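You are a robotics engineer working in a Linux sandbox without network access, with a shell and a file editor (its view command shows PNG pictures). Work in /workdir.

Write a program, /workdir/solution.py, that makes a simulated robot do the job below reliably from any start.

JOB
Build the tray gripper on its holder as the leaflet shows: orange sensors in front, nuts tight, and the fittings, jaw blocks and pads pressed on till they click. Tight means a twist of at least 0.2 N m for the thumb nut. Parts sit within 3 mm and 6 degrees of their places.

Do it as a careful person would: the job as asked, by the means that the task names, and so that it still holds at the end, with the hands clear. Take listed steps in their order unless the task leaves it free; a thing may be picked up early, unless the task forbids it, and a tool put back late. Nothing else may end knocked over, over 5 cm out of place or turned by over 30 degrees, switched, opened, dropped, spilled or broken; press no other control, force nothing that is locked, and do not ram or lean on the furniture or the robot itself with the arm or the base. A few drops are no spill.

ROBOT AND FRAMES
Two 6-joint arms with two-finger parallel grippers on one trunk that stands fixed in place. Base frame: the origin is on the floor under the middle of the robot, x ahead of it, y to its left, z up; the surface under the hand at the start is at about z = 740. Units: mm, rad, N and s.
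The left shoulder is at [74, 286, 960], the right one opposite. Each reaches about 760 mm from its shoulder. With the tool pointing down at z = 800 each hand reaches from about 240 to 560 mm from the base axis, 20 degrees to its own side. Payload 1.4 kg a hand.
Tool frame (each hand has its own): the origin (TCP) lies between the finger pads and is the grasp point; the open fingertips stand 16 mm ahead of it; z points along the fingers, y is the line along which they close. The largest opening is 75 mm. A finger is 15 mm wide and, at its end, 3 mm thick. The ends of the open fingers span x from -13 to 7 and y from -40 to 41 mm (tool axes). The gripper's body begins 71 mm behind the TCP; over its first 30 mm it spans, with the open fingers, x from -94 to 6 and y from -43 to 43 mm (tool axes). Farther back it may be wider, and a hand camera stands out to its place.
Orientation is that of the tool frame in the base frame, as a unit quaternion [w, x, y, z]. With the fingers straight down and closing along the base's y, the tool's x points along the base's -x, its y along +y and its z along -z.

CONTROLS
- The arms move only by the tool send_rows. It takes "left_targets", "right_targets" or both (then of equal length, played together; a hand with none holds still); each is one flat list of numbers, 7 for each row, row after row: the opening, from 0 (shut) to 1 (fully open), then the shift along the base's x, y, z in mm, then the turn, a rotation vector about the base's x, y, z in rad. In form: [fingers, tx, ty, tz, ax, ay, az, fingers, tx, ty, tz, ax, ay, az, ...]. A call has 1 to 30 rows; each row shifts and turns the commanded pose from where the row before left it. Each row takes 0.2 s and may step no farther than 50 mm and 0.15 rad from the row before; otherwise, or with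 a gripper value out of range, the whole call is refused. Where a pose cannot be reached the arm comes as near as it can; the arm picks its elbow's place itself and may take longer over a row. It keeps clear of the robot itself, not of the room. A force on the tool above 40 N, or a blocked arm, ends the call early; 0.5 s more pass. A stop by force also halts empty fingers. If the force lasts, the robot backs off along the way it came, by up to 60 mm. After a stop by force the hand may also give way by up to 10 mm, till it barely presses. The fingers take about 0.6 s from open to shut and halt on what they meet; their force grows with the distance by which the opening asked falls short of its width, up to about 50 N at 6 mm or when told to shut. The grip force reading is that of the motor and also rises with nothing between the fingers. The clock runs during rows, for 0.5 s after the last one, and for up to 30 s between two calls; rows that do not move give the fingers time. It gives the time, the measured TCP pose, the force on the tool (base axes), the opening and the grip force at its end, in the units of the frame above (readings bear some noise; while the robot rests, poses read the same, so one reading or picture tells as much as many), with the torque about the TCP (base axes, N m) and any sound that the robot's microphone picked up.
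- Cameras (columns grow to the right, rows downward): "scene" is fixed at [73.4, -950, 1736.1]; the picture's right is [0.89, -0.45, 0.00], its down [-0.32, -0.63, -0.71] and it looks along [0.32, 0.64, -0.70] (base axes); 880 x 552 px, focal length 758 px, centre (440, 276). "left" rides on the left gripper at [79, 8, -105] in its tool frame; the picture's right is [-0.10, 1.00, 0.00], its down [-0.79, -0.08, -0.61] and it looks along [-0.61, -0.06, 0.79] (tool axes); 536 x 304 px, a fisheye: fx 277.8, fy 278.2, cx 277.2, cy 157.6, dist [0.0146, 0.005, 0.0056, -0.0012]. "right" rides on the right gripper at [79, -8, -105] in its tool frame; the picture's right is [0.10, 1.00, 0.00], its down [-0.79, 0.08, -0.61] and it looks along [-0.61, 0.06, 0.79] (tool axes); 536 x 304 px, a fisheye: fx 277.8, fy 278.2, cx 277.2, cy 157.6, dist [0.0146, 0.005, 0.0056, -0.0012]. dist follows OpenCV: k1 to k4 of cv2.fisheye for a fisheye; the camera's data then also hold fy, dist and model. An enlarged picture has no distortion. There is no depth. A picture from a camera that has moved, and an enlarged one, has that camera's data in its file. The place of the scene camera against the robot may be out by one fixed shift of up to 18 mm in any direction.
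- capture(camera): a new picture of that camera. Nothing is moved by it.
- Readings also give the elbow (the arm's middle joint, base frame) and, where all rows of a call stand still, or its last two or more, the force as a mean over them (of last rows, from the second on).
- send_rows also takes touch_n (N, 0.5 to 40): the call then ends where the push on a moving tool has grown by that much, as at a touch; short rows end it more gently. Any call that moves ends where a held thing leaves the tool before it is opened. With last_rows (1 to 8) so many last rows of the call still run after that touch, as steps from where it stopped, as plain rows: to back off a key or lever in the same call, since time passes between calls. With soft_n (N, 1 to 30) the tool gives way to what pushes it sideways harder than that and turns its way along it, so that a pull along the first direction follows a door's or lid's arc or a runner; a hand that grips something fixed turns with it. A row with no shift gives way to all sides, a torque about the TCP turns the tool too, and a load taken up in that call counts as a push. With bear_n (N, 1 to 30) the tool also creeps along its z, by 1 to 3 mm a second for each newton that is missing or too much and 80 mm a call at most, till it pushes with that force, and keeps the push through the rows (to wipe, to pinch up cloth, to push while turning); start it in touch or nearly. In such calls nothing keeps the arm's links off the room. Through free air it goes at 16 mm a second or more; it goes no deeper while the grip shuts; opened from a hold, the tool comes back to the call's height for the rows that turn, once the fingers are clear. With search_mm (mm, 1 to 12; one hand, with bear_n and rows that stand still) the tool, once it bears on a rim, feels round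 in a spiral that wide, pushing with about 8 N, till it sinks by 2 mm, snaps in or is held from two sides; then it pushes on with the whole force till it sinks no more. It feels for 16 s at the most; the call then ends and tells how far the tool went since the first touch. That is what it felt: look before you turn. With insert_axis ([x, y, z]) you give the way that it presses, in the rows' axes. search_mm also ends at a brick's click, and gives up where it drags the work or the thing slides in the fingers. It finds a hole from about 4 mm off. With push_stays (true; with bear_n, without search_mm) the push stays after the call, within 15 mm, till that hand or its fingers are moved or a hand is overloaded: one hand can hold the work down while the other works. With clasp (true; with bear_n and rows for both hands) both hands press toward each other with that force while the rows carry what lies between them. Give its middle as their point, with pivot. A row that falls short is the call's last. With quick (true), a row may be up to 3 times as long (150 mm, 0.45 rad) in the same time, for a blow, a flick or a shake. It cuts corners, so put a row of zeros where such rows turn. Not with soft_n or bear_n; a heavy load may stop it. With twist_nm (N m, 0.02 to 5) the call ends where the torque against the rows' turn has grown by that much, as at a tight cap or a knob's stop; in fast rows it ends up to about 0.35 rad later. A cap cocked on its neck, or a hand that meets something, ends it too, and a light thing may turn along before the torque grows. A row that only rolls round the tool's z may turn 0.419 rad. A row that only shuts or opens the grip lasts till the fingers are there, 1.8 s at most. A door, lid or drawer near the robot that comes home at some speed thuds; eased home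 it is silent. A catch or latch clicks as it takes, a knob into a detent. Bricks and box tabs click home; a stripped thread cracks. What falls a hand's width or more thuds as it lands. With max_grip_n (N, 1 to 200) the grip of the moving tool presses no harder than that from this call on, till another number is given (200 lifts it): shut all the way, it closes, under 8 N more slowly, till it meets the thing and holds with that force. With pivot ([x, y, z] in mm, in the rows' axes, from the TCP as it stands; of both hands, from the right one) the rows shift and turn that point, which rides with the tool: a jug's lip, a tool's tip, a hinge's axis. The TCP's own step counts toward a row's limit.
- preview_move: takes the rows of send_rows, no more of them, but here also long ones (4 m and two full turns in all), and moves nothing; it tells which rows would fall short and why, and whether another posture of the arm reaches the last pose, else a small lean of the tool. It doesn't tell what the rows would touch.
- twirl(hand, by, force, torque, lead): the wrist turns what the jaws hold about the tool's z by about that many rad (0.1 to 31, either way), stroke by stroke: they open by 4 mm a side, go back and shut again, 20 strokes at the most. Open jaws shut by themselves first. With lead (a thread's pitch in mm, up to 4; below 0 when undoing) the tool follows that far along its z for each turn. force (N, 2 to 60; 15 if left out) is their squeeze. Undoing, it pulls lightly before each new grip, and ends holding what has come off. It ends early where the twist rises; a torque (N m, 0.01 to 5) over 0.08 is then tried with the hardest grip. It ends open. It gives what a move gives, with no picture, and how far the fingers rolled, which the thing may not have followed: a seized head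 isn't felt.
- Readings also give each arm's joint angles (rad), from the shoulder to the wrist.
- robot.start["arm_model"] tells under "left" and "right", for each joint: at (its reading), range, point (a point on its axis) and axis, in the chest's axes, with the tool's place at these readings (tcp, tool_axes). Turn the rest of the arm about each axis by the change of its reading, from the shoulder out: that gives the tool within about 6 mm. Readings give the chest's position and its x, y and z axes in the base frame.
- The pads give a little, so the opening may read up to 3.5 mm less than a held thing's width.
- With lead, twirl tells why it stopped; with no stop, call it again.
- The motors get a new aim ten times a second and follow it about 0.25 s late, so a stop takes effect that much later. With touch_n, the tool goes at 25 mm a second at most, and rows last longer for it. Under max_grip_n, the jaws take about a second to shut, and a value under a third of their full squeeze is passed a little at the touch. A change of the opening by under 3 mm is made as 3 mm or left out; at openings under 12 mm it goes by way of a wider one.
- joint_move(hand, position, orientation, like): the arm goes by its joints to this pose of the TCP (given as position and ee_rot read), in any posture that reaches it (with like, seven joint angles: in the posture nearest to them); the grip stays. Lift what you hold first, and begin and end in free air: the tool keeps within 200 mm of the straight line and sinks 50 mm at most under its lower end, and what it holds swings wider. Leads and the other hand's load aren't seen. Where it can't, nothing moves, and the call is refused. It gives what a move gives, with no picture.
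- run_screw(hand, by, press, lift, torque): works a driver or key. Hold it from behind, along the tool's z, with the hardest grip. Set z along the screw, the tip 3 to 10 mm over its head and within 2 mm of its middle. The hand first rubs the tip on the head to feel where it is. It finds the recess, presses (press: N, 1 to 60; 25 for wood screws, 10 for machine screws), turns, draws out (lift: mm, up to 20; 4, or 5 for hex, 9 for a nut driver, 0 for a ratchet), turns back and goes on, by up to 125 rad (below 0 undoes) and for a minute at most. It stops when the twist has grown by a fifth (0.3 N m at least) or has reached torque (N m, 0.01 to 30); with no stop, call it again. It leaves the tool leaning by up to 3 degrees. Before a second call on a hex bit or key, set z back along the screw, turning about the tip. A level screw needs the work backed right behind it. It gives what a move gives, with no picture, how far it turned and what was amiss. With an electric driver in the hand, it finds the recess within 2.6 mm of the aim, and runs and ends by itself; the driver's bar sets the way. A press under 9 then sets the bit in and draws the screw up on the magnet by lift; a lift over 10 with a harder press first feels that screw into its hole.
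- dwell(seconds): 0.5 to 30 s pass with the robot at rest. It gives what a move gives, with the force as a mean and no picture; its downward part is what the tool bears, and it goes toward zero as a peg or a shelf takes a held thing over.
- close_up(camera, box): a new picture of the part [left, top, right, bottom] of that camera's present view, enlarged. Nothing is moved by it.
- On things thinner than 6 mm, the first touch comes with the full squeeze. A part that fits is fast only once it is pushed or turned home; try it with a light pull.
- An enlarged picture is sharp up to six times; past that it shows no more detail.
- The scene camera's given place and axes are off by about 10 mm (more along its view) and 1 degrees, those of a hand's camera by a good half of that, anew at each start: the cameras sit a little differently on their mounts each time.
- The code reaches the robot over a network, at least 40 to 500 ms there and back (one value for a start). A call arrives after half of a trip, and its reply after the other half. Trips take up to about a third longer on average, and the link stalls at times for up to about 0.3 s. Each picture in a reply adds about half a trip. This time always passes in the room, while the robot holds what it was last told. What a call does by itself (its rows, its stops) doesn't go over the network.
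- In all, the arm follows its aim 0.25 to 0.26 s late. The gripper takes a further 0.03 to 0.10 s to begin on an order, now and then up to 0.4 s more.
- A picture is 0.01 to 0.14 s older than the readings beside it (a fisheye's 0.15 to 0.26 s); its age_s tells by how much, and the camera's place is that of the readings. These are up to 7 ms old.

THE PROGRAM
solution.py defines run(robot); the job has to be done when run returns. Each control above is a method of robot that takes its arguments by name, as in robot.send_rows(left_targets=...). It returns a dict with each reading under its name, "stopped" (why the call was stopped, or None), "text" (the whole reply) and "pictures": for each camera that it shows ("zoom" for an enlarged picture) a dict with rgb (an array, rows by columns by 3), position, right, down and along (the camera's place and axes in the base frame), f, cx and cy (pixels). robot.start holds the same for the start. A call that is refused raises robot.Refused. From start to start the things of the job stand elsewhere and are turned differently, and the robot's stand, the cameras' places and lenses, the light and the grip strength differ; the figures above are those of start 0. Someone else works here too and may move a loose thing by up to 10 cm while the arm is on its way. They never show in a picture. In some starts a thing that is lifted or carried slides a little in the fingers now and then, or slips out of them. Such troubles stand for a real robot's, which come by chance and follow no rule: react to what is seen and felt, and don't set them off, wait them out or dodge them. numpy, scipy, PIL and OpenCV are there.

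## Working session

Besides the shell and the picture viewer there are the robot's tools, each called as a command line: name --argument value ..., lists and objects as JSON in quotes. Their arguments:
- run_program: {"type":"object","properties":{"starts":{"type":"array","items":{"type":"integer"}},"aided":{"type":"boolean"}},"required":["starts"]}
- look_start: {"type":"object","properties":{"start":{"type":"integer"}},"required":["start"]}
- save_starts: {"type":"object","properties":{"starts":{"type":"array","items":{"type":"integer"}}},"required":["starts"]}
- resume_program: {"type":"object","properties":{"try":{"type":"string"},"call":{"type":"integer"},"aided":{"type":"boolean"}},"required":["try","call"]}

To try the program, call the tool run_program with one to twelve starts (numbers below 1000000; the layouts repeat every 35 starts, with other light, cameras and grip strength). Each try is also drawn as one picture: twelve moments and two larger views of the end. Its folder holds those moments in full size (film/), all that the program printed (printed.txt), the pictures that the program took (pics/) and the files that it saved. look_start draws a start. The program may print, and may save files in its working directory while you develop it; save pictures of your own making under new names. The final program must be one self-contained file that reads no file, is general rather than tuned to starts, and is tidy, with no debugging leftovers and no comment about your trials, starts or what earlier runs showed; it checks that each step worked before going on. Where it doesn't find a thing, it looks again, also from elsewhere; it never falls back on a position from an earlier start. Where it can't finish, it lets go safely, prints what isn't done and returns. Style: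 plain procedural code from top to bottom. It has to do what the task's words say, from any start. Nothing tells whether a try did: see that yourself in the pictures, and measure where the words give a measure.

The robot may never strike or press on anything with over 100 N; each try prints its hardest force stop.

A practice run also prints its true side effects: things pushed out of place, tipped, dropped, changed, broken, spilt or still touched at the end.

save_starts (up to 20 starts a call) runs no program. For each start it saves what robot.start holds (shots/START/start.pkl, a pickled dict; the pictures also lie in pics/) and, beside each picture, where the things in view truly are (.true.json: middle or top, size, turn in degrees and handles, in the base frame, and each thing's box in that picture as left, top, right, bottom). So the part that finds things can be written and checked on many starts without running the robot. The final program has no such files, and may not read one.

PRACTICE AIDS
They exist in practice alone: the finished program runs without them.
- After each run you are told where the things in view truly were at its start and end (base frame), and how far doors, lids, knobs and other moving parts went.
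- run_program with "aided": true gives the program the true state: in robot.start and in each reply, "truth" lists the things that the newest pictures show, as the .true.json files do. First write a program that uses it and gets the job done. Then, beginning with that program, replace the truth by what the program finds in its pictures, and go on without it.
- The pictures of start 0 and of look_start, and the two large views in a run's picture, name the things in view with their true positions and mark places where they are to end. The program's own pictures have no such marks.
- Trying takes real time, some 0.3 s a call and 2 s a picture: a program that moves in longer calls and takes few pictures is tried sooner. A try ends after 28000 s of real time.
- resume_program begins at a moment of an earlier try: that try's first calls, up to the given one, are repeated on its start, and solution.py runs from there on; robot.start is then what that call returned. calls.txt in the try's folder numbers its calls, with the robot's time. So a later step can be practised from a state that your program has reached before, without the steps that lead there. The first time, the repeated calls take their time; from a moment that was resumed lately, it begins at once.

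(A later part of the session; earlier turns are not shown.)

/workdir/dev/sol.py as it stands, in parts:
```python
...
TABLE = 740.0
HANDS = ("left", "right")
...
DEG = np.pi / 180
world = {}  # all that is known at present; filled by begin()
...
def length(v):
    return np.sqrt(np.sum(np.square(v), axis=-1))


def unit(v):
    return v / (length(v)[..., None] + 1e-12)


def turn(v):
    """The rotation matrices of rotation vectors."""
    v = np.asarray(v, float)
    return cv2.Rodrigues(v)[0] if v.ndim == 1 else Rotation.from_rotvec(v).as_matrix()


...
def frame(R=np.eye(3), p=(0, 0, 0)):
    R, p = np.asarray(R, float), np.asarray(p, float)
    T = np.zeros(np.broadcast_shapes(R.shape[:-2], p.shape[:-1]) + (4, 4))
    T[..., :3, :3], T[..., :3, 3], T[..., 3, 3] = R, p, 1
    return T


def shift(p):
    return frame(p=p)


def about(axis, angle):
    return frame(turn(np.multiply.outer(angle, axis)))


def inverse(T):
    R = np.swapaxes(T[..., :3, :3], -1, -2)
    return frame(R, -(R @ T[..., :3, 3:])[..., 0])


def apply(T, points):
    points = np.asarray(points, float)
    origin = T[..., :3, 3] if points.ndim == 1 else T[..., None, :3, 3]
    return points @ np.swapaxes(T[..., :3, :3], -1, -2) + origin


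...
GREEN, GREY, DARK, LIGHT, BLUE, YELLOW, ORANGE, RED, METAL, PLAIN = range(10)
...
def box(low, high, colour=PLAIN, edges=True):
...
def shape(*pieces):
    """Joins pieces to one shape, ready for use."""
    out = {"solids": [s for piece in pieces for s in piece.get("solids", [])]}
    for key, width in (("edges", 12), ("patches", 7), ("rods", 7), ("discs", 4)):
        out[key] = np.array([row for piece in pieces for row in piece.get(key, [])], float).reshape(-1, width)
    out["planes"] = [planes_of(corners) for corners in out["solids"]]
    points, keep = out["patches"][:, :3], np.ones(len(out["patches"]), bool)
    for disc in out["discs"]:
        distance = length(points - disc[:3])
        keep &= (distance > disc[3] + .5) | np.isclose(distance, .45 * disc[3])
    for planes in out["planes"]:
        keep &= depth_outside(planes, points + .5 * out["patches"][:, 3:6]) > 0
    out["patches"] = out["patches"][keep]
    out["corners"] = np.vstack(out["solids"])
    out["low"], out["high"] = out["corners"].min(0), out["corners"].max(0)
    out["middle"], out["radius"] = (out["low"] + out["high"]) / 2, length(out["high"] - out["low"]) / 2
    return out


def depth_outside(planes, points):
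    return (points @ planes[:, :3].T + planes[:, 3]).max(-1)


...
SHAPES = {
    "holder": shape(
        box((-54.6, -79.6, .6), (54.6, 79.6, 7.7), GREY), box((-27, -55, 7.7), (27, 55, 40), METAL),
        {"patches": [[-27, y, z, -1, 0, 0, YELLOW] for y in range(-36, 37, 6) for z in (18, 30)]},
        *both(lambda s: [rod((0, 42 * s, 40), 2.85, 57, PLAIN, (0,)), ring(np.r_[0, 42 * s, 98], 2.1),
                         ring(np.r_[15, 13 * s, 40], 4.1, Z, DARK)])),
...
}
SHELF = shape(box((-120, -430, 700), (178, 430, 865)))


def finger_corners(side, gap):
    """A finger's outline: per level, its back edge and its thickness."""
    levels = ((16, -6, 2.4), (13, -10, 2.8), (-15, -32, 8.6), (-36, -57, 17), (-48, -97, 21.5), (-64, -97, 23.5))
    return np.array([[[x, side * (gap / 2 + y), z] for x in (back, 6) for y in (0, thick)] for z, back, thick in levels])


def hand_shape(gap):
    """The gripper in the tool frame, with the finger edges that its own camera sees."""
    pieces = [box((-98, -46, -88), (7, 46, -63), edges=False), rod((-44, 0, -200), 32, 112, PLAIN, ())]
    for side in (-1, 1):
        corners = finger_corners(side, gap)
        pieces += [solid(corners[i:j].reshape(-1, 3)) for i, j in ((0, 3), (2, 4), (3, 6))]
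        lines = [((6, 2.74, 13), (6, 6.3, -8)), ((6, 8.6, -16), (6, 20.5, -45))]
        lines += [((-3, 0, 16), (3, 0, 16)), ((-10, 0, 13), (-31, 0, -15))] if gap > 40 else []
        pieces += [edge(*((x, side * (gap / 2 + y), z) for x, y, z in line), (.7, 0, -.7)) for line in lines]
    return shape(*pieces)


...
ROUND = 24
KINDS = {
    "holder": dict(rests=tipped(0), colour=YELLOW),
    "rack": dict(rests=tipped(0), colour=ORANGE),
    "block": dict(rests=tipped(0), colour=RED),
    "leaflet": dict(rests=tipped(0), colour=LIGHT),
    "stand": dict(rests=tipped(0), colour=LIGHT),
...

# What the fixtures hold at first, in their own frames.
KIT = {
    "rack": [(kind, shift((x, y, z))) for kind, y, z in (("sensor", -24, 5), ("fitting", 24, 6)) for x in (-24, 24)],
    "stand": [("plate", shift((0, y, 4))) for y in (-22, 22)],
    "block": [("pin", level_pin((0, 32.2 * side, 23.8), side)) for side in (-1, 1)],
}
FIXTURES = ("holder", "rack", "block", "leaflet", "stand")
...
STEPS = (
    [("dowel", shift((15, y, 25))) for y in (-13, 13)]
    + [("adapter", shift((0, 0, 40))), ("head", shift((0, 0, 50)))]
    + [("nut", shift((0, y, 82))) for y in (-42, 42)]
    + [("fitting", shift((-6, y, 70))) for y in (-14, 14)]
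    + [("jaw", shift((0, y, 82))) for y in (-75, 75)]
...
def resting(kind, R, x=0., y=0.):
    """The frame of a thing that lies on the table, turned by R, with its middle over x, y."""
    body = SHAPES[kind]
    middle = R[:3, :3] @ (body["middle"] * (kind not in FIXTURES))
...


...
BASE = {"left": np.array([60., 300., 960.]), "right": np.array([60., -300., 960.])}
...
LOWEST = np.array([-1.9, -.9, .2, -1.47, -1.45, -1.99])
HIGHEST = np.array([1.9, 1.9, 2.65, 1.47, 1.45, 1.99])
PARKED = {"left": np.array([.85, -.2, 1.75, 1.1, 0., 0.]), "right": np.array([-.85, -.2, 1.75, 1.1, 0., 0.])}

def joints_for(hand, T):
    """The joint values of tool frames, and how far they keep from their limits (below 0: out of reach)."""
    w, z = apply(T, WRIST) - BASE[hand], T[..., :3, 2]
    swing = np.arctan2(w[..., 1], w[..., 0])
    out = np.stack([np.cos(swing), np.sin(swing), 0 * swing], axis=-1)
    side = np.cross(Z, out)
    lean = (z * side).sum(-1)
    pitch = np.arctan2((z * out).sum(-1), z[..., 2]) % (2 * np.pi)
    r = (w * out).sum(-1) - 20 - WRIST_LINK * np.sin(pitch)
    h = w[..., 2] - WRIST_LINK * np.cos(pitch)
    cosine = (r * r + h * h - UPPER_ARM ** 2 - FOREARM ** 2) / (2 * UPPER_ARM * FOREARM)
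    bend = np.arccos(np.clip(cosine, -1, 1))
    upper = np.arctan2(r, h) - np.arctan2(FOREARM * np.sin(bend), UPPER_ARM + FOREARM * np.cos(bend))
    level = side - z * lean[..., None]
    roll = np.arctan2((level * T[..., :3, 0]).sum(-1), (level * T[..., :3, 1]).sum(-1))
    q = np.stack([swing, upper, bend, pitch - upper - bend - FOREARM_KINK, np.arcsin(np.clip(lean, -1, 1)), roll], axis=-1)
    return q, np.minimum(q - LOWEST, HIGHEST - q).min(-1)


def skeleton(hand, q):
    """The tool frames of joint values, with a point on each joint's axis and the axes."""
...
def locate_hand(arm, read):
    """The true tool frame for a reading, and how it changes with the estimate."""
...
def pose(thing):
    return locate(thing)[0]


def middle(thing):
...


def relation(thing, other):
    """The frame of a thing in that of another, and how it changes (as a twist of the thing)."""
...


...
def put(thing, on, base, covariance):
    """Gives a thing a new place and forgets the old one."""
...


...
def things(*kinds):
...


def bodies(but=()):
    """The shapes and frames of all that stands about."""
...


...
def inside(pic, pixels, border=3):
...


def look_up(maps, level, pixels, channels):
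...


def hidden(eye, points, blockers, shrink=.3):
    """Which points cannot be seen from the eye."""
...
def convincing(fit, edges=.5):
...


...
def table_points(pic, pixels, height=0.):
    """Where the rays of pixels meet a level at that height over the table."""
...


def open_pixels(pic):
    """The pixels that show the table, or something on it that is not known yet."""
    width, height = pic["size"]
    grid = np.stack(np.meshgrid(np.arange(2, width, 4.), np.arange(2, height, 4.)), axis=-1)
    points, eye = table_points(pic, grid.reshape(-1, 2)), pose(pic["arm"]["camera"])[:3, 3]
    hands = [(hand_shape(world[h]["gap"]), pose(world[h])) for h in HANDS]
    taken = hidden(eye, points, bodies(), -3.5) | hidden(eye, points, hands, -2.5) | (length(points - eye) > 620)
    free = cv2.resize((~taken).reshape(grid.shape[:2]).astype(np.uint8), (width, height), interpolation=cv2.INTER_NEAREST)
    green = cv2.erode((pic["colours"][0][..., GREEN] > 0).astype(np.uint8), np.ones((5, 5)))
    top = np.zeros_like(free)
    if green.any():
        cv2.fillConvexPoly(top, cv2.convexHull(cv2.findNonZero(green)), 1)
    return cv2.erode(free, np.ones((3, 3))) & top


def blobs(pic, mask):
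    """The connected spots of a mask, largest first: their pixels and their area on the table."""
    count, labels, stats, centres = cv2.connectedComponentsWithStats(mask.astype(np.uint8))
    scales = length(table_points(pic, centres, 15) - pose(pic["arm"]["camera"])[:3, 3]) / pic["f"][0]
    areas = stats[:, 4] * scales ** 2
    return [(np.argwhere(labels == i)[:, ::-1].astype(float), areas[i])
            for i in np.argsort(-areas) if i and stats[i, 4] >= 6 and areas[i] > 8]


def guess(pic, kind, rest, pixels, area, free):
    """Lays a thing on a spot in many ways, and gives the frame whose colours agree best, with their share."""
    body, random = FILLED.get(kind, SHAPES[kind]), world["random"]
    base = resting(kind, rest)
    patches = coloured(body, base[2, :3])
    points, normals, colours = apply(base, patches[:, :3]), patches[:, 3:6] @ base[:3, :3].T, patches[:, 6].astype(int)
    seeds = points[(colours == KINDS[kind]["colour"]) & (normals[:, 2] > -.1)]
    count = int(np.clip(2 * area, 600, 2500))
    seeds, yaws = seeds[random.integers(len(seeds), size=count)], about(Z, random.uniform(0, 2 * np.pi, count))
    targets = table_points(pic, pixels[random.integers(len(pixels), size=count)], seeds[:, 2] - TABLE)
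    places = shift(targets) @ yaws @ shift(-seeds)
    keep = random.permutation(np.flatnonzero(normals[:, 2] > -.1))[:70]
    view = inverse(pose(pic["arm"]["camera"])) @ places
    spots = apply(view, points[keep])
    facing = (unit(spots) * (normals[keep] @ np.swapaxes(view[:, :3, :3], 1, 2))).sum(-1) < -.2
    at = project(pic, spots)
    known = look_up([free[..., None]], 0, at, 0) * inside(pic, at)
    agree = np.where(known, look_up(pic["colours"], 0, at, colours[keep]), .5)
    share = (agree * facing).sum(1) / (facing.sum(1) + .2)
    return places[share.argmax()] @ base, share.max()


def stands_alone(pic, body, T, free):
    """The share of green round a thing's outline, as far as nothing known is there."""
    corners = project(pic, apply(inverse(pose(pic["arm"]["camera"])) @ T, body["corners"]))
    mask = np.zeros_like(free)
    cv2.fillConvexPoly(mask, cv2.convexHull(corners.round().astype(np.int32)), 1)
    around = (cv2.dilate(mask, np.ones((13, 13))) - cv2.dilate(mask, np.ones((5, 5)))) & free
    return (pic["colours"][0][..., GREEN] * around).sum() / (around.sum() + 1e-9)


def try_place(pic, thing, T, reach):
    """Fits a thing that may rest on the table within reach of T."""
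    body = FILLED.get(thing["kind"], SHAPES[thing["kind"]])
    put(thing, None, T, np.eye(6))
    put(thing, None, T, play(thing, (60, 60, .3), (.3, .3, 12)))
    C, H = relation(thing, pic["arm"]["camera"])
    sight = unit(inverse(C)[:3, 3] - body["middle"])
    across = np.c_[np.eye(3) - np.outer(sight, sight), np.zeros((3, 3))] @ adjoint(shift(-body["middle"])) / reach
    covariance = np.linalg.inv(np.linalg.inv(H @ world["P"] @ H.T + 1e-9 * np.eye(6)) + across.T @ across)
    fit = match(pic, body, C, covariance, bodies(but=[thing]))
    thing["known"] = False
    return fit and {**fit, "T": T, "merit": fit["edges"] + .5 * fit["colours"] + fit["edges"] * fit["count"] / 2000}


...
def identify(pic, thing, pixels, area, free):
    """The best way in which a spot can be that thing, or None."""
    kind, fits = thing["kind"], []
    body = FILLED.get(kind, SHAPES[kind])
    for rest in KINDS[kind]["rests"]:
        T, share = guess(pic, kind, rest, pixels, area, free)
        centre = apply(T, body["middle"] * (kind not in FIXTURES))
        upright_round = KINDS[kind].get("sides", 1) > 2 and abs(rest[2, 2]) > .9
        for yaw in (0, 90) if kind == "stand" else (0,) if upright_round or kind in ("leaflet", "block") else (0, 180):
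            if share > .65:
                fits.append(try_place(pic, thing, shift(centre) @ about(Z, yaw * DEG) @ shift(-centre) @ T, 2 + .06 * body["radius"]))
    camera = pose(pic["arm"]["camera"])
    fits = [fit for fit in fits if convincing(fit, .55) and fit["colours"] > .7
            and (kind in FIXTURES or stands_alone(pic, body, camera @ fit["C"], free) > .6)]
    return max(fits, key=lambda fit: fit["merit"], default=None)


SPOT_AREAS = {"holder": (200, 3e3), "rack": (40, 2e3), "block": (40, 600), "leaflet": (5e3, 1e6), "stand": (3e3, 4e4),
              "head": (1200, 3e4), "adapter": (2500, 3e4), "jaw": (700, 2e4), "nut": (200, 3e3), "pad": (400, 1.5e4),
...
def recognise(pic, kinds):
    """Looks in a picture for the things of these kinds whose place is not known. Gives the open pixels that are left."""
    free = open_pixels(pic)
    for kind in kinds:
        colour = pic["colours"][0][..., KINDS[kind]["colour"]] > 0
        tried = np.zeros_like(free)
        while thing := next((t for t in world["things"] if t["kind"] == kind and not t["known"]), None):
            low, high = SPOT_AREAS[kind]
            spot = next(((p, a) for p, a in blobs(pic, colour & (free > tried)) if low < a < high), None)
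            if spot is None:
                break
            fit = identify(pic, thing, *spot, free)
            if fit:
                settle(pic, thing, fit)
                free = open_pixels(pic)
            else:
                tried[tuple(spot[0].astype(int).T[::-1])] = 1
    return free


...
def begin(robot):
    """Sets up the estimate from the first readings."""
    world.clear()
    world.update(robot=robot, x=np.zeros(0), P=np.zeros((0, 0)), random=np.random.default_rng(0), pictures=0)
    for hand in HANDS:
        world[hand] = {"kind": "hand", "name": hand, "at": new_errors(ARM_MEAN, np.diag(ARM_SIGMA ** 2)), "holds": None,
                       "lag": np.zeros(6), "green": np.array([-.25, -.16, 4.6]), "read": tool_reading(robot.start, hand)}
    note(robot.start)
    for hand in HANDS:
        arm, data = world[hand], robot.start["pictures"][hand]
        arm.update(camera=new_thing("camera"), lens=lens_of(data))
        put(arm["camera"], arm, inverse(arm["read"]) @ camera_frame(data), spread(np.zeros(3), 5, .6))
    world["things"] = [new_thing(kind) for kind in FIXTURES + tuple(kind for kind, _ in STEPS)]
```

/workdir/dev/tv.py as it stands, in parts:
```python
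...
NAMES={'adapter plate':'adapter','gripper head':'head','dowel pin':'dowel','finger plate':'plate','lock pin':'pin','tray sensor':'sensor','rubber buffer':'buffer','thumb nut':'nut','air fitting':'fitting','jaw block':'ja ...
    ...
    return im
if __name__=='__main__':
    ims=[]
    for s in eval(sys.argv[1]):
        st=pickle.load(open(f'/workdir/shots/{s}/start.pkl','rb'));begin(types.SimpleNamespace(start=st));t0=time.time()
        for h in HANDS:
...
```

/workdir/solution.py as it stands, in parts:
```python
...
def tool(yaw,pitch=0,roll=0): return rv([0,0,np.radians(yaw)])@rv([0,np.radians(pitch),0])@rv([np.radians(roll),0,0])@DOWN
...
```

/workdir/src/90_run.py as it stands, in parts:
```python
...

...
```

View /workdir/tmp/a.png

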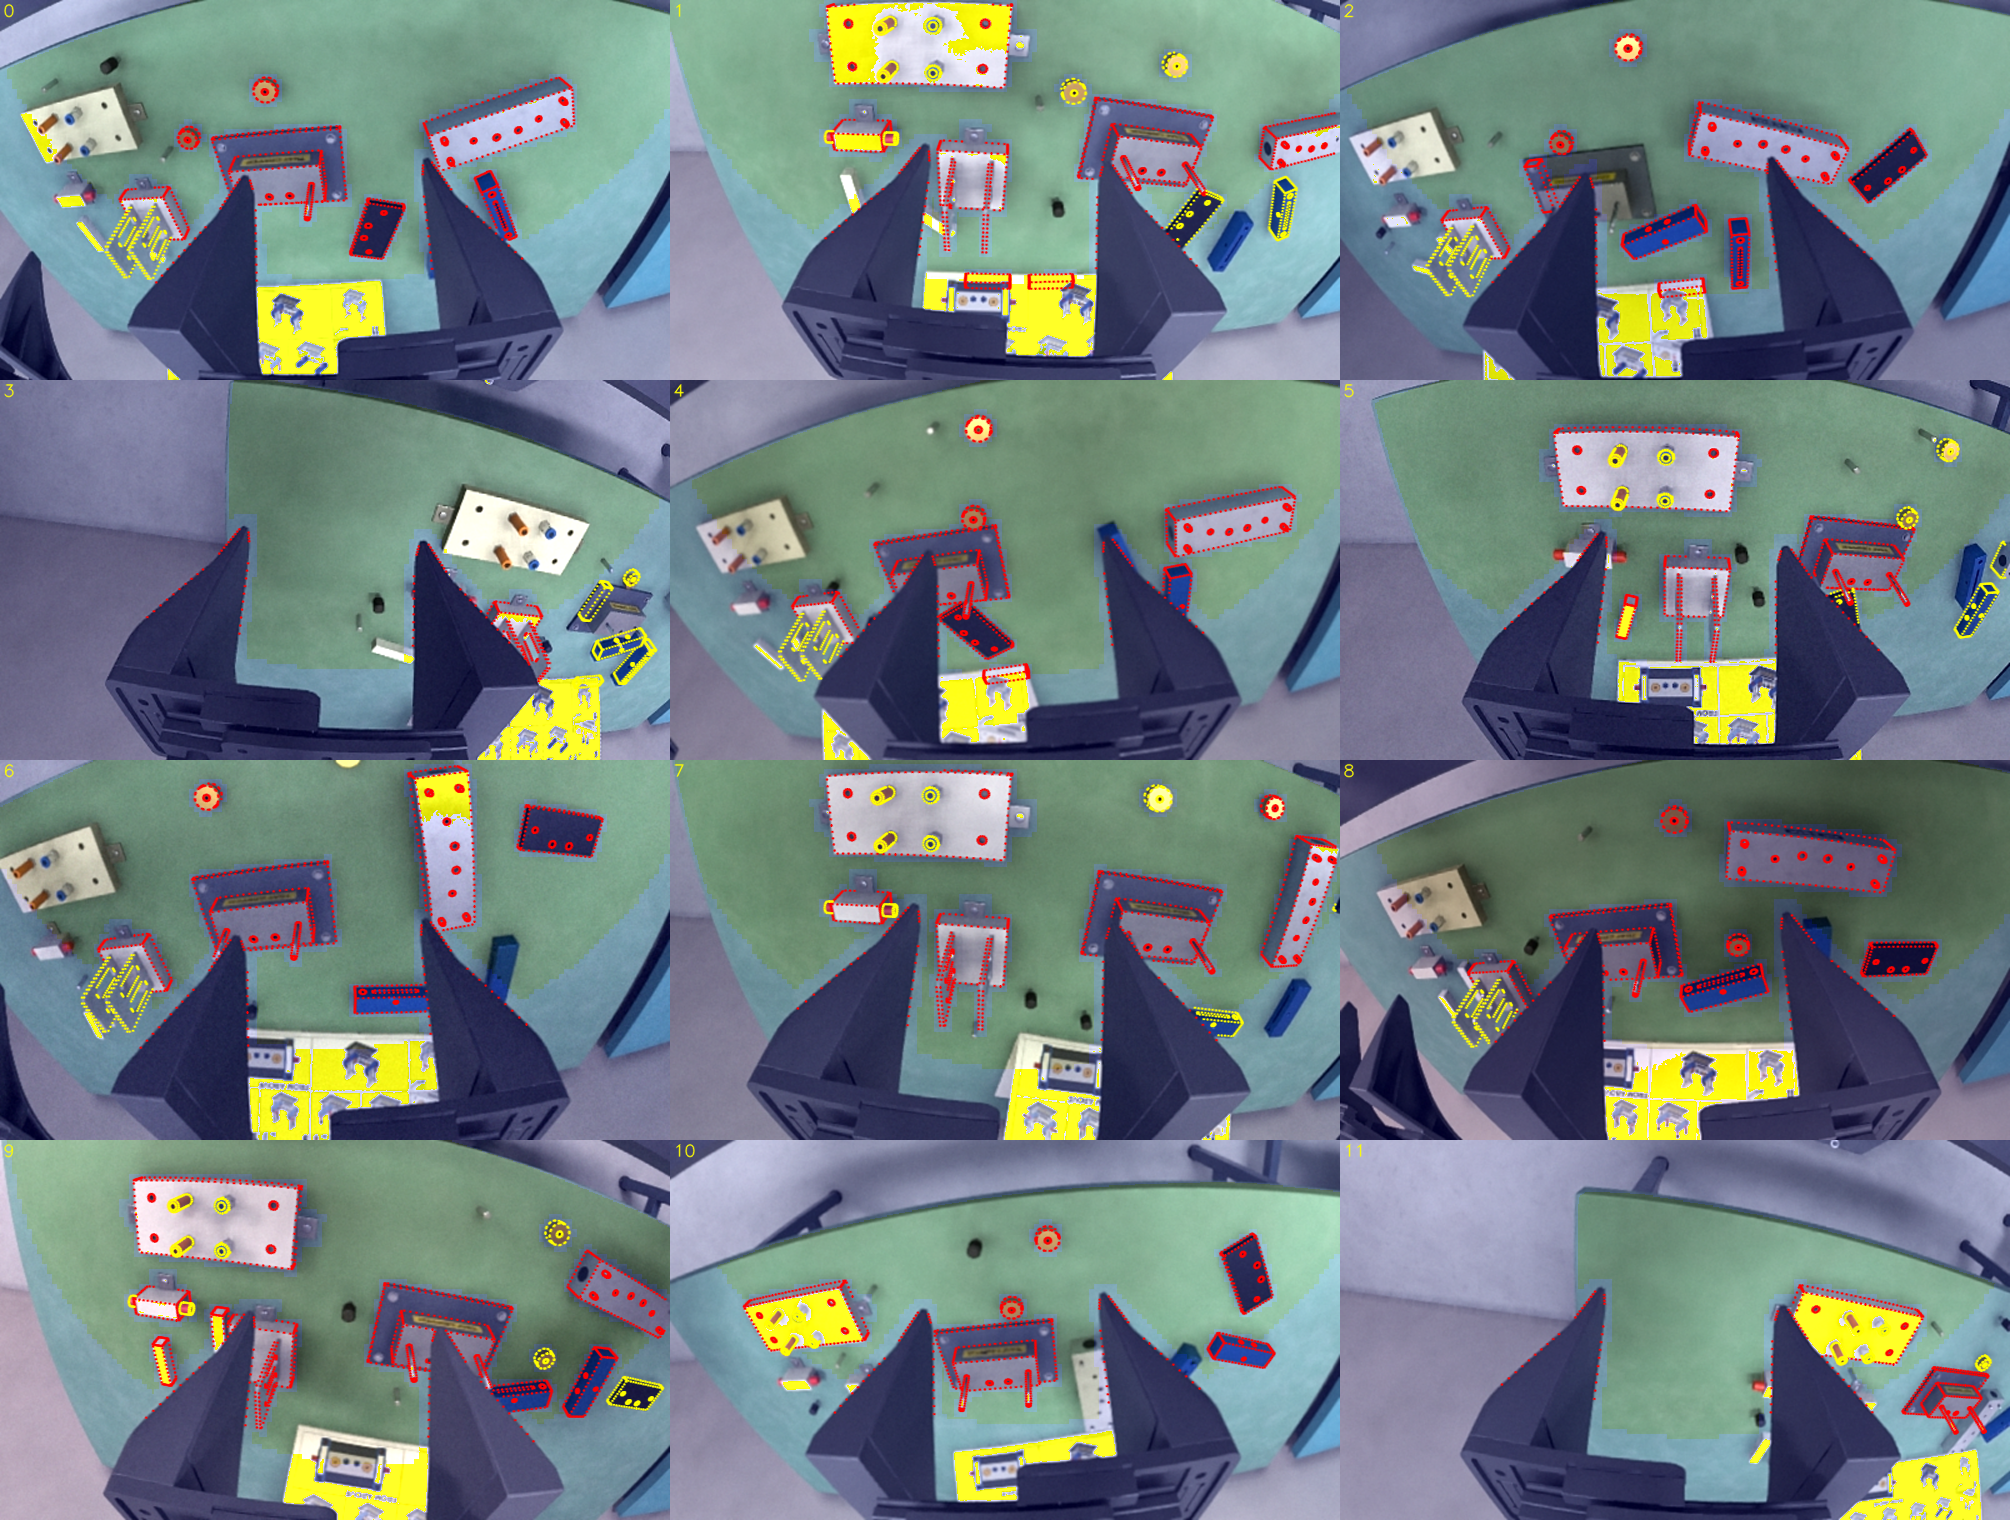

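```bash
cd /workdir
python3 - <<'E'
s=open('/workdir/src/50_vision.py').read()
a=s.index('def open_pixels'); b=s.index('def blobs')
s=s[:a]+'''def open_pixels(pic):
    """A mask of the pixels in which no known thing shows (1), and which also lie on the table nearby (2)."""
    width, height = pic["size"]
    grid = np.stack(np.meshgrid(np.arange(1.5, width, 4.), np.arange(1.5, height, 4.)), axis=-1)
    points, eye = table_points(pic, grid.reshape(-1, 2)), pose(pic["arm"]["camera"])[:3, 3]
    hands = [(hand_shape(world[h]["gap"]), pose(world[h])) for h in HANDS]
    free = ~(hidden(eye, points, bodies(), -3.) | hidden(eye, points, hands, -2.))
    free = (free * (1 + (length(points - eye) < 600))).reshape(grid.shape[:2]).astype(np.uint8)
    free = cv2.erode(cv2.resize(free, (width, height), interpolation=cv2.INTER_NEAREST), np.ones((3, 3)))
    green, top = cv2.erode((pic["colours"][0][..., GREEN] > 0).astype(np.uint8), np.ones((5, 5))), np.ones_like(free)
    if green.any():
        cv2.fillConvexPoly(top, cv2.convexHull(cv2.findNonZero(green)), 2)
    return np.minimum(free, top)


'''+s[b:]
s=s.replace("known = look_up([free[..., None]], 0, at, 0) * inside(pic, at)","known = (look_up([free[..., None]], 0, at, 0) > 0) & inside(pic, at)")
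s=s.replace("cv2.dilate(mask, np.ones((5, 5)))) & free\n","cv2.dilate(mask, np.ones((5, 5)))) * (free > 0)\n")
s=s.replace("colour & (free > tried))","colour & ~tried & (free > (kind != \"leaflet\")))").replace("tried = np.zeros_like(free)","tried = np.zeros(free.shape, bool)").replace("T[::-1])] = 1","T[::-1])] = True")
s=s.replace('''    fits = [fit for fit in fits if convincing(fit, .55) and fit["colours"] > .7
            and (kind in FIXTURES or stands_alone(pic, body, camera @ fit["C"], free) > .6)]''','''    fits = [fit for fit in fits if convincing(fit, .55) and fit["colours"] > .7 and fit["pinned"]
            and (kind in FIXTURES or stands_alone(pic, body, camera @ fit["C"], free) > .6)]''')
s=s.replace('''    return fit and {**fit, "T": T, "merit": fit["edges"] + .5 * fit["colours"] + fit["edges"] * fit["count"] / 2000}''','''    if fit:
        level = np.c_[T[:2, :3], np.zeros((2, 3))]
        fit["pinned"] = np.linalg.eigvalsh(level @ fit["weight"] @ level.T)[0] > .1
        fit.update(T=T, merit=fit["edges"] + .5 * fit["colours"] + fit["edges"] * fit["count"] / 2000)
    return fit''')
s=s.replace('"rack": (40, 2e3), "block": (40, 600)','"rack": (20, 2e3), "block": (30, 600)')
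open('/workdir/src/50_vision.py','w').write(s)

s=open('/workdir/src/30_arm.py').read()
s=s.replace('''def joints_for(hand, T):
    """The joint values of tool frames, and how far they keep from their limits (below 0: out of reach)."""''','''def joints_for(hand, T, bias=0.):
    """The joint values of tool frames, and how far their readings keep from the limits (below 0: out of reach)."""''')
s=s.replace("return q, np.minimum(q - LOWEST, HIGHEST - q).min(-1)","return q, np.minimum(q - bias - LOWEST, HIGHEST - q + bias).min(-1)")
open('/workdir/src/30_arm.py','w').write(s)

s=open('/workdir/src/20_shapes.py').read()
s=s.replace('''    out["corners"] = np.vstack(out["solids"])''','''    out["corners"], out["boxes"] = np.vstack(out["solids"]), [(c.min(0), c.max(0)) for c in out["solids"]]''')
s=s.replace('''def finger_corners(side, gap):
    """A finger's outline: per level, its back edge and its thickness."""
    levels = ((16, -6, 2.4), (13, -10, 2.8), (-15, -32, 8.6), (-36, -57, 17), (-48, -97, 21.5), (-64, -97, 23.5))
    return np.array([[[x, side * (gap / 2 + y), z] for x in (back, 6) for y in (0, thick)] for z, back, thick in levels])
''','''# A finger, level by level: z, the x of its back edge and its thickness. Its front is at x = 6.
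FINGER = np.array([(16, -6, 2.4), (13, -10, 2.8), (-15, -32, 8.6), (-36, -57, 17), (-48, -97, 21.5), (-64, -97, 23.5)])
''').replace('''SHELF = shape(box((-120, -430, 700), (178, 430, 865)))

''','''SHELF = shape(box((-120, -430, 700), (178, 430, 865)))
''').replace("        corners = finger_corners(side, gap)\n","        corners = np.array([[[x, side * (gap / 2 + y), z] for x in (back, 6) for y in (0, thick)] for z, back, thick in FINGER])\n")
open('/workdir/src/20_shapes.py','w').write(s)
E
cat > src/60_plan.py <<'E'
# ---------------------------------------------------------------------------------- keeping clear

def finger_at(z, column):
    return np.interp(z, FINGER[::-1, 0], FINGER[::-1, column])


def hand_balls(hand):
    """Balls that fill a gripper: x, y, z, radius, and the side to which they move as it opens."""
    balls = [(x, y, -76, 15, 0) for x in (-85, -59, -32, -6) for y in (-33, -11, 11, 33)]
    balls += [(-44, 0, -110, 33, 0), (-44, 0, -140, 33, 0), (89, 8 if hand == "left" else -8, -119, 16, 0)]
    balls += [(x, 0, -119, 10, 0) for x in (0, 22, 44, 66)]
    for z in (14.8, 11.5, 7.5, 2.5, -3, -10, -18, -27, -37, -50):
        r, back = finger_at(z, 2) / 2, finger_at(z, 1)
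        for x in np.linspace(back + r, 6 - r, int((6 - back - 2 * r) / (2.5 + 1.5 * r)) + 2):
            balls += [(x, side * r, z, r, side) for side in (-1, 1)]
    return np.array(balls, float)


BALLS = {hand: hand_balls(hand) for hand in HANDS}


def balls_at(hand, T, gap):
    """The centres and radii of a gripper's balls; the farther from the tips, the more room they are given."""
    balls = BALLS[hand]
    centres = balls[:, :3] + np.multiply.outer(np.multiply.outer(gap, balls[:, 4] / 2), Y)
    return apply(T, centres), balls[:, 3] + .03 * length(balls[:, :3] - 16 * Z).clip(10, 120) - .3


def arm_balls(hand, q):
    joints = skeleton(hand, q)[1]
    elbow, cuff, wrist = (joints[..., i, None, :] for i in (2, 3, 4))
    return np.concatenate([elbow + (cuff - elbow) * np.linspace(0, 1, 6)[:, None], wrist], axis=-2), np.r_[np.full(6, 50.), 46.]


def distance_to(body, points):
    """A lower bound for how far points, in a shape's frame, are from it."""
    best = np.inf
    for planes, (low, high) in zip(body["planes"], body["boxes"]):
        boxed = length(np.maximum(0, np.maximum(low - points, points - high)))
        depth = depth_outside(planes, points)
        best = np.minimum(best, np.where(boxed > 0, np.maximum(depth, boxed), depth))
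    return best


def clearance(centres, radii, obstacles, enough):
    """For each set of balls, how far it keeps from the table and the obstacles, up to enough."""
    points, radii = centres.reshape(-1, 3), np.broadcast_to(radii, centres.shape[:-1]).ravel()
    room = np.minimum(points[:, 2] - radii - TABLE, enough)
    x, y, floor, reach = points[:, 0].copy(), points[:, 1].copy(), points[:, 2] - radii - enough, radii + enough
    for body, T in obstacles:
        corners = apply(T, body["corners"])
        low, high = corners.min(0), corners.max(0)
        near = np.flatnonzero((floor < high[2]) & (np.abs(y - (low[1] + high[1]) / 2) < reach + (high[1] - low[1]) / 2))
        near = near[np.abs(x[near] - (low[0] + high[0]) / 2) < reach[near] + (high[0] - low[0]) / 2]
        if len(near):
            room[near] = np.minimum(room[near], distance_to(body, apply(inverse(T), points[near])) - radii[near])
    return room.reshape(centres.shape[:-1]).min(-1)


def robot_clearance(hand, T, gap, obstacles, enough, load=None):
    """How far an arm with its tool at the frames T keeps from the obstacles; load: points that ride on the tool."""
    sets = [balls_at(hand, T, gap), arm_balls(hand, joints_for(hand, T)[0])]
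    sets += [] if load is None else [(apply(T, load), np.zeros(len(load)))]
    return clearance(np.concatenate([s[0] for s in sets], axis=-2), np.concatenate([s[1] for s in sets]), obstacles, enough)


def bias_of(arm, read=None):
    """By how much an arm's joints truly stand off their readings."""
    read = arm["read"] if read is None else read
    return joints_for(arm["name"], locate_hand(arm, read)[0])[0] - joints_for(arm["name"], read)[0]


def load_points(arm):
    if arm["holds"] is None:
        return None
    body = SHAPES[arm["holds"]["kind"]]
    return apply(relation(arm["holds"], arm)[0], np.vstack([body["corners"][::3], body["edges"][::4, :3]]))


def find_path(arm, goal, gap):
    """Joint values that lead an arm's tool to the frame goal and keep clear, or None."""
    hand, bias, load = arm["name"], bias_of(arm), load_points(arm)
    obstacles, ends = bodies(but=[arm["holds"]]), np.array([pose(arm), goal])
    inward = unit((BASE[hand] - ends[:, :3, 3]) * [1, 1, 0])
    stops = np.array([shift(up * Z + back * way) @ T for T, way in zip(ends, inward) for up in (0, 40, 90, 160) for back in (0, 70, 150)])
    q, margin = joints_for(hand, stops, bias)
    q_ends = q[[0, len(q) // 2]]
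    high = [np.r_[e[0], upper, 1.4, wrist, e[4] / 2, e[5]] for e in q_ends for upper, wrist in ((0, 1.1), (.25, .5))]
    q = np.vstack([q_ends, np.delete(q, [0, len(q) // 2], 0)[np.delete(margin, [0, len(q) // 2]) > 0], high])
    tips = skeleton(hand, q)[0][:, :3, 3]
    tight = robot_clearance(hand, ends, gap, obstacles, 14, load) - 1
    costs = np.maximum(length(tips[:, None] - tips) / 300, np.abs(q[:, None] - q).max(-1) * .9) + .15
    checked = set()
    while True:
        best, before = costs[0].copy(), np.zeros(len(q), int)
        for _ in range(4):
            through = best[:, None] + costs
            before = np.where(through.min(0) < best - 1e-9, through.argmin(0), before)
            best = np.minimum(best, through.min(0))
        if not np.isfinite(best[1]):
            return None
        route = [1]
        while route[-1]:
            route.append(before[route[-1]])
        legs = [leg for leg in zip(route, route[1:]) if leg not in checked]
        if not legs:
            return q[route[::-1]]
        for i, j in legs:
            T = skeleton(hand, np.linspace(q[i], q[j], int(costs[i, j] * 30) + 2))[0]
            needed = np.minimum(13, (tight + .2 * length(T[:, None, :3, 3] - tips[:2])).min(1))
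            if (robot_clearance(hand, T, gap, obstacles, 14, load) < needed).any():
                costs[i, j] = costs[j, i] = np.inf
            checked |= {(i, j), (j, i)}


# ---------------------------------------------------------------------------------- choosing grips

BACK_OFF = 42.  # how far the open hand backs off a part along the fingers


def grips_of(kind):
    """The ways to hold a part: tool frames in the part's frame, the widths and the costs."""
    if kind in world["grips"]:
        return world["grips"][kind]
    body, facts, found = SHAPES[kind], KINDS[kind], []
    for point, axis, width, halves, cost in facts["pinches"]:
        grid = np.meshgrid(*(np.linspace(-h, h, int(2 * h) + 1) for h in halves))
        pinched = np.stack(grid, axis=-1).reshape(-1, 3) + point
        for y in (axis,) if facts["sides"] > 2 else (axis, -axis):
            z = X if axis[2] else -Z
            for R in turn(np.outer(np.arange(40) * 9 * DEG, y)) @ np.c_[np.cross(y, z), y, z]:
                for depth in (2, 8, 12.5, 16.5):
                    T = frame(R, point - depth * R[:, 2])
                    u, _, w = apply(inverse(T), pinched).T
                    touching = pinched[(u < 5.6) & (u > finger_at(w, 1) + .4) & (w < 15.6) & (w > -16)]
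                    hold = np.sqrt(12 * touching.var(0).sum()) if len(touching) > 2 else 0
                    if hold > 3:
                        lever = length((touching.mean(0) - body["middle"]) * (1 - np.abs(axis)))
                        found.append((T, width, cost + (14 + 4 * facts["mass"] * lever) / hold))
    frames, widths, costs = (np.array(column) for column in zip(*found))
    centres, _ = balls_at("left", frames, widths + 1.5)
    radii = BALLS["left"][:, 3] + 5 * (BALLS["left"][:, 4] == 0)
    fine = (distance_to(body, centres) - radii).min(1) > 0
    world["grips"][kind] = {"frames": frames[fine], "widths": widths[fine], "costs": costs[fine]}
    return world["grips"][kind]


def opening_for(width):
    return np.minimum(width + 10., 75.)


def spins_of(kind, seated=False):
    sides = ROUND if seated and kind == "nut" else KINDS[kind]["sides"]
    return about(Z, np.arange(sides) * 2 * np.pi / sides)


def posture_costs(hand, tools, way_out, bias):
    """What it costs to work with the tool at these frames, apart from obstacles; infinite out of reach."""
    margin = joints_for(hand, tools, bias)[1]
    near = margin > 0
    for T in (tools[near] @ shift(-BACK_OFF * Z), shift(way_out) @ tools[near]):
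        margin[near] = np.minimum(margin[near], joints_for(hand, T, bias)[1] + .02)
    view = np.arcsin(tools[..., 2, :3] @ unit(np.array([79., 0., -105.])))
    costs = ((view - 46 * DEG) / (30 * DEG)) ** 2 + 2 * tools[..., 2, 1] ** 2 + .1 / (np.maximum(margin, 0) + .03)
    return np.where(margin > .025, costs, np.inf)


def station_costs(thing, T, way_out, seated=False):
    """The cost of taking or leaving a part at the frame T, by arm, grip and spin of the part."""
    grips, obstacles = grips_of(thing["kind"]), bodies(but=[thing])
    tools = T @ spins_of(thing["kind"], seated) @ grips["frames"][:, None]
    gaps = np.broadcast_to(opening_for(grips["widths"])[:, None], tools.shape[:2])
    costs = []
    for hand in HANDS:
        cost = posture_costs(hand, tools, way_out, bias_of(world[hand]))
        for place, needed in ((lambda U: U, 1.), (lambda U: U @ shift(-BACK_OFF * Z), 4.), (lambda U: shift(way_out) @ U, 2.),
                              (lambda U: U @ shift(-.4 * BACK_OFF * Z), 1.5)):
            near = np.isfinite(cost)
            if near.any():
                room = robot_clearance(hand, place(tools[near]), gaps[near], obstacles, 8) - needed
                cost[near] += np.where(room > 0, .5 / (np.abs(room) + .3), np.inf)
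        costs.append(cost)
    return np.array(costs)


def way_out_of(thing):
    """The shift that frees a part from where it is."""
    if thing["on"] is None:
        return 30 * Z
    return pose(thing)[:3, 2] * (KINDS[thing["kind"]]["travel"] + 12)


def free_spots(thing):
    """Open places on the table, spread over its near part."""
    grid = np.stack(np.meshgrid(np.arange(290, 561, 18.), np.arange(-396, 397, 18.), [TABLE + 5]), axis=-1).reshape(-1, 3)
    room = np.min([distance_to(body, apply(inverse(T), grid)) for body, T in bodies(but=[thing])], axis=0)
    room = np.minimum(room - SHAPES[thing["kind"]]["radius"], 70)
    cells = (grid[:, 0] > 420) * 100 + np.round(grid[:, 1] / 150)
    best = [np.flatnonzero(cells == c)[room[cells == c].argmax()] for c in np.unique(cells)]
    return [grid[i, :2] for i in best if room[i] > 14]


def layovers(thing):
    """Frames in which a part may be set down on its way, with rough costs by arm and grip."""
    kind, grips, spots = thing["kind"], grips_of(thing["kind"]), free_spots(thing)
    frames, costs = [], []
    for rest, price in KINDS[kind]["layovers"]:
        upright_round = KINDS[kind]["sides"] > 2 and abs(rest[2, 2]) > .9
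        places = np.array([resting(kind, about(Z, yaw * DEG) @ rest, *spot) for spot in spots
                           for yaw in range(0, 1 if upright_round else 360, 20)])
        tools = spins_of(kind)[:None if KINDS[kind]["sides"] > 2 else 1] @ grips["frames"][:, None]
        gaps = np.broadcast_to(opening_for(grips["widths"])[:, None], tools.shape[:2])
        room = clearance(*balls_at("left", places[0] @ tools, gaps), [], 8) - 1
        cost = np.full((len(places), 2) + room.shape, np.inf, np.float32)
        for i, hand in enumerate(HANDS):
            postures = posture_costs(hand, places[:, None] @ tools[room > 0], 30 * Z, bias_of(world[hand]))
            cost[:, i][:, room > 0] = postures + .5 / (room[room > 0] + .3) + price / 2
        frames.append(places)
        costs.append(cost.min(-1))
    return np.concatenate(frames), np.concatenate(costs), np.repeat([p for _, p in KINDS[kind]["layovers"]], [len(f) for f in frames])


def plan(thing, seat, at_seat, shunned):
    """The next leg of a part's way to its seat: cost, arm, grip, where it goes and whether that is the seat."""
    kind, grips, leg = thing["kind"], grips_of(thing["kind"]), 5.
    start = station_costs(thing, pose(thing), way_out_of(thing))
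    taking = start.min(-1) + grips["costs"] + shunned
    onward, stop = at_seat.min(-1), np.full(taking.shape, -1)
    exact = {}
    if (taking + onward).min() > taking.min() + onward.min() + leg + 2:
        frames, rough, prices = layovers(thing)
        for _ in range(14):
            onward, stop, routes = at_seat.min(-1), np.full(taking.shape, -1), []
            for _ in range(3):
                leaving = (rough + (onward + grips["costs"])).reshape(len(frames), -1)
                routes.append((stop, leaving.argmin(1)))
                through = rough + (leaving.min(1) + leg)[:, None, None]
                stop = np.where(through.min(0) < onward, through.argmin(0), stop)
                onward = np.minimum(onward, through.min(0))
            unsure, i = [], stop.flat[(taking + onward).argmin()]
            for earlier, choices in routes[::-1]:
                if i >= 0:
                    unsure += [i] * (i not in exact)
                    i = earlier.flat[choices[i]]
            for i in unsure:
                exact[i] = station_costs(thing, frames[i], 30 * Z)
                rough[i] = exact[i].min(-1) + prices[i] / 2
            if not unsure:
                break
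        onward[(stop >= 0) & ~np.isin(stop, list(exact))] = np.inf
    h, g = np.unravel_index((taking + onward).argmin(), taking.shape)
    if not np.isfinite(taking[h, g] + onward[h, g]):
        return None
    i, spin = stop[h, g], spins_of(kind)[start[h, g].argmin()]
    target = seat @ spins_of(kind, True)[at_seat[h, g].argmin()] if i < 0 else frames[i] @ spins_of(kind)[exact[i][h, g].argmin()]
    return {"cost": taking[h, g] + onward[h, g], "arm": world[HANDS[h]], "choice": (h, g), "spin": spin, "grip": grips["frames"][g],
            "width": grips["widths"][g], "target": target, "final": i < 0}


E
python3 - <<'E'
s=open('/workdir/src/25_parts.py').read()
s=s.replace('''KINDS = {''','''KINDS = {''')
s=s.replace('''# What the fixtures hold''','''# How a part may be set down on its way, and what the risk of that costs.
for _kind, _ways in {"head": ((0, 0), (1, 3), (2, 3), (4, 6)), "adapter": ((0, 0),), "jaw": ((0, 0), (1, 0), (3, 3)),
                     "nut": ((0, 0), (2, 6)), "pad": ((0, 0), (1, 0), (3, 5)), "buffer": ((0, 1), (1, 4)),
                     "sensor": ((0, 3),), "fitting": ((0, 3),), "pin": ((1, 3),), "plate": ((0, 6),),
                     "dowel": ((0, 1), (1, 6))}.items():
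    KINDS[_kind]["layovers"] = [(KINDS[_kind]["rests"][i], price) for i, price in _ways]

# What the fixtures hold''')
open('/workdir/src/25_parts.py','w').write(s)
s=open('/workdir/src/90_run.py').read()
s=s.replace("pictures=0)","pictures=0, grips={})")
open('/workdir/src/90_run.py','w').write(s)
E
python3 build.py
cat > dev/tp.py <<'E'
# offline test of the planner on the saved layouts
import sys,time,pickle,json,types
from sol import *
from tv import NAMES
def layout(s):
    st=pickle.load(open(f'/workdir/shots/{s}/start.pkl','rb'));begin(types.SimpleNamespace(start=st));T={}
    for c in('scene','left','right'):
        for t in json.load(open(f'/workdir/shots/{s}/pics/000_{c}.true.json'))['things']: T[(NAMES[t['name']],tuple(t['centre']))]=t
    S=np.min([k[1] for k in T if k[0]=='sensor'],0)[:2];rnd=np.random.default_rng(s)
    def add(kind,on,F): put(next(t for t in world['things'] if t['kind']==kind and not t['known']),on,F,np.eye(6)*1e-6)
    for k,d in dict(holder=(130,304),rack=(24,24),stand=(189,89),block=(134,-46),leaflet=(370,190)).items():
        add(k,None,shift((*(S+d),740)))
        for kk,F in KIT.get(k,()): add(kk,things(k)[0],F)
    for (k,c),t in T.items():
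        if k in('sensor','fitting','plate','pin'): continue
        R=np.eye(4) if t['tilt']<45 else about(X,np.pi/2) if k=='jaw' else about(Y,np.pi/2)
        add(k,None,resting(k,about(Z,(t['yaw']+90)*DEG)@R,*c[:2]))
    for t in world['things']:
        while not t['known']:
            k=t['kind'];o=things(k)[0];p=middle(o)+np.r_[rnd.uniform(-130,130,2),0]
            if p[0]>240 and p[0]<680 and min(distance_to(b,apply(inverse(F),p)[None])[0] for b,F in bodies())>SHAPES[k]['radius']+10:
                add(k,None,resting(k,about(Z,rnd.uniform(0,6.3))@(about(X,np.pi/2) if k=='jaw' and rnd.random()<.5 else np.eye(4)),*p[:2]))
    for h in HANDS: world['x'][world[h]['at']]=0; world[h]['read']=skeleton(h,PARKED[h])[0]
def desc(T): return f"t{np.degrees(np.arccos(np.clip(-T[2,2],-1,1)))*(1 if T[2,0]<=0.01 else -1):.0f}s{np.degrees(np.arcsin(np.clip(abs(T[2,1]),0,1))):.0f}"
if __name__=='__main__':
  for s in eval(sys.argv[1]):
    layout(s);t0=time.time();H=things('holder')[0];out=[];legs=0
    for kind,seat in STEPS:
        goal=pose(H)@seat;cands=[t for t in things(kind) if not t['done']]
        at=station_costs(cands[0],goal,goal[:3,2]*(KINDS[kind]['travel']+12),True);txt=''
        for n in range(5):
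            ps=[(plan(t,goal,at,0),t) for t in cands];ps=[p for p in ps if p[0]]
            if not ps: txt+=' NONE';t=cands[0];break
            p,t=min(ps,key=lambda p:p[0]['cost']);cands=[t];legs+=1;arm=p['arm']
            A=pose(t)@p['spin']@p['grip'];B=p['target']@p['grip']
            txt+=f" {arm['name'][0]}[{p['cost']:.0f} w{p['width']:.0f} {desc(A)}>{desc(B)}]"
            if 'path' in sys.argv:
                if find_path(arm,A@shift(-BACK_OFF*Z),opening_for(p['width'])) is None: txt+='NOPATH1'
                arm['read']=shift(way_out_of(t))@A;put(t,arm,inverse(p['grip']),np.eye(6)*1e-6);arm['holds']=t
                if find_path(arm,shift(goal[:3,2]*(KINDS[kind]['travel']+12) if p['final'] else 30*Z)@B,p['width']) is None: txt+='NOPATH2'
                arm['holds']=None;arm['read']=B@shift(-BACK_OFF*Z)
            put(t,None,p['target'],np.eye(6)*1e-6)
            if p['final']: break
        put(t,H,seat,np.eye(6)*1e-6);t['done']=True;out.append(kind+txt)
    print(s,pose(H)[:2,3],f'{time.time()-t0:.0f}s legs {legs}:',' | '.join(out),flush=True)
E
cd dev; python3 -c "
from sol import *
import time
world['grips']={}
for k in KINDS:
    if 'pinches' in KINDS[k]: t=time.time();g=grips_of(k);print(k,len(g['costs']),g['costs'].min().round(2),round(time.time()-t,2),end='; ')
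print(len(BALLS['left']))"; python3 tp.py "[0,19]" path
```

```text
1291 lines
head 800 0.63 0.3; adapter 866 0.46 0.08; jaw 1608 0.45 0.17; nut 160 1.1 0.02; pad 1888 0.5 0.16; buffer 152 0.95 0.02; sensor 198 0.76 0.03; fitting 150 1.24 0.02; pin 152 1.13 0.01; plate 1286 0.77 0.14; dowel 150 1.2 0.01; 121
0 [431. -50.] 9s legs 23: dowel r[3 w8 t9s0>t9s0] | dowel r[3 w8 t9s0>t9s0] | adapter l[10 w52 t18s0>t18s0] l[3 w52 t18s0>t18s0] | head l[9 w52 t9s0>t9s0] l[2 w52 t18s0>t18s0] | nut r[2 w25 t9s0>t9s0] | nut r[3 w25 t9s0>t9s0]NOPATH2 | fitting r[2 w15 t9s0>t9s0] | fitting r[2 w15 t9s0>t9s0] | jaw l[4 w24 t36s0>t36s0] | jaw l[19 w32 t9s0>t9s0] l[12 w32 t9s0>t90s90] | buffer r[3 w16 t9s0>t9s0] | buffer l[3 w16 t18s0>t18s0] | sensor r[2 w12 t9s0>t9s0] | sensor r[2 w12 t9s0>t9s0] | plate r[2 w4 t18s0>t18s0] | plate r[3 w4 t27s0>t27s0]NOPATH2 | pin r[4 w14 t0s0>t0s0] | pin r[5 w14 t-17s15>t-46s45] | pad r[2 w16 t18s0>t18s0] | pad r[3 w16 t27s0>t27s0]
19 [531. 150.] 7s legs 20: dowel l[3 w8 t9s0>t9s0] | dowel r[7 w8 t45s0>t45s0] | adapter NONE | head l[2 w52 t0s0>t0s0] | nut l[3 w25 t18s0>t18s0] | nut l[3 w25 t18s0>t18s0] | fitting l[3 w15 t18s0>t18s0] | fitting l[3 w15 t27s0>t27s0] | jaw l[2 w24 t18s0>t18s0] | jaw l[4 w24 t36s0>t36s0] | buffer l[3 w16 t27s0>t27s0] | buffer l[6 w16 t45s0>t45s0] | sensor l[3 w12 t27s0>t27s0] | sensor l[3 w12 t27s0>t27s0] | plate l[5 w4 t45s0>t45s0] | plate l[7 w4 t54s0>t54s0] | pin r[7 w14 t-39s30>t-64s60]NOPATH1 | pin l[10 w14 t47s15>t60s45]NOPATH1NOPATH2 | pad r[8 w16 t45s0>t45s0] | pad r[11 w16 t36s0>t36s0] l[2 w16 t18s0>t18s0]
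```

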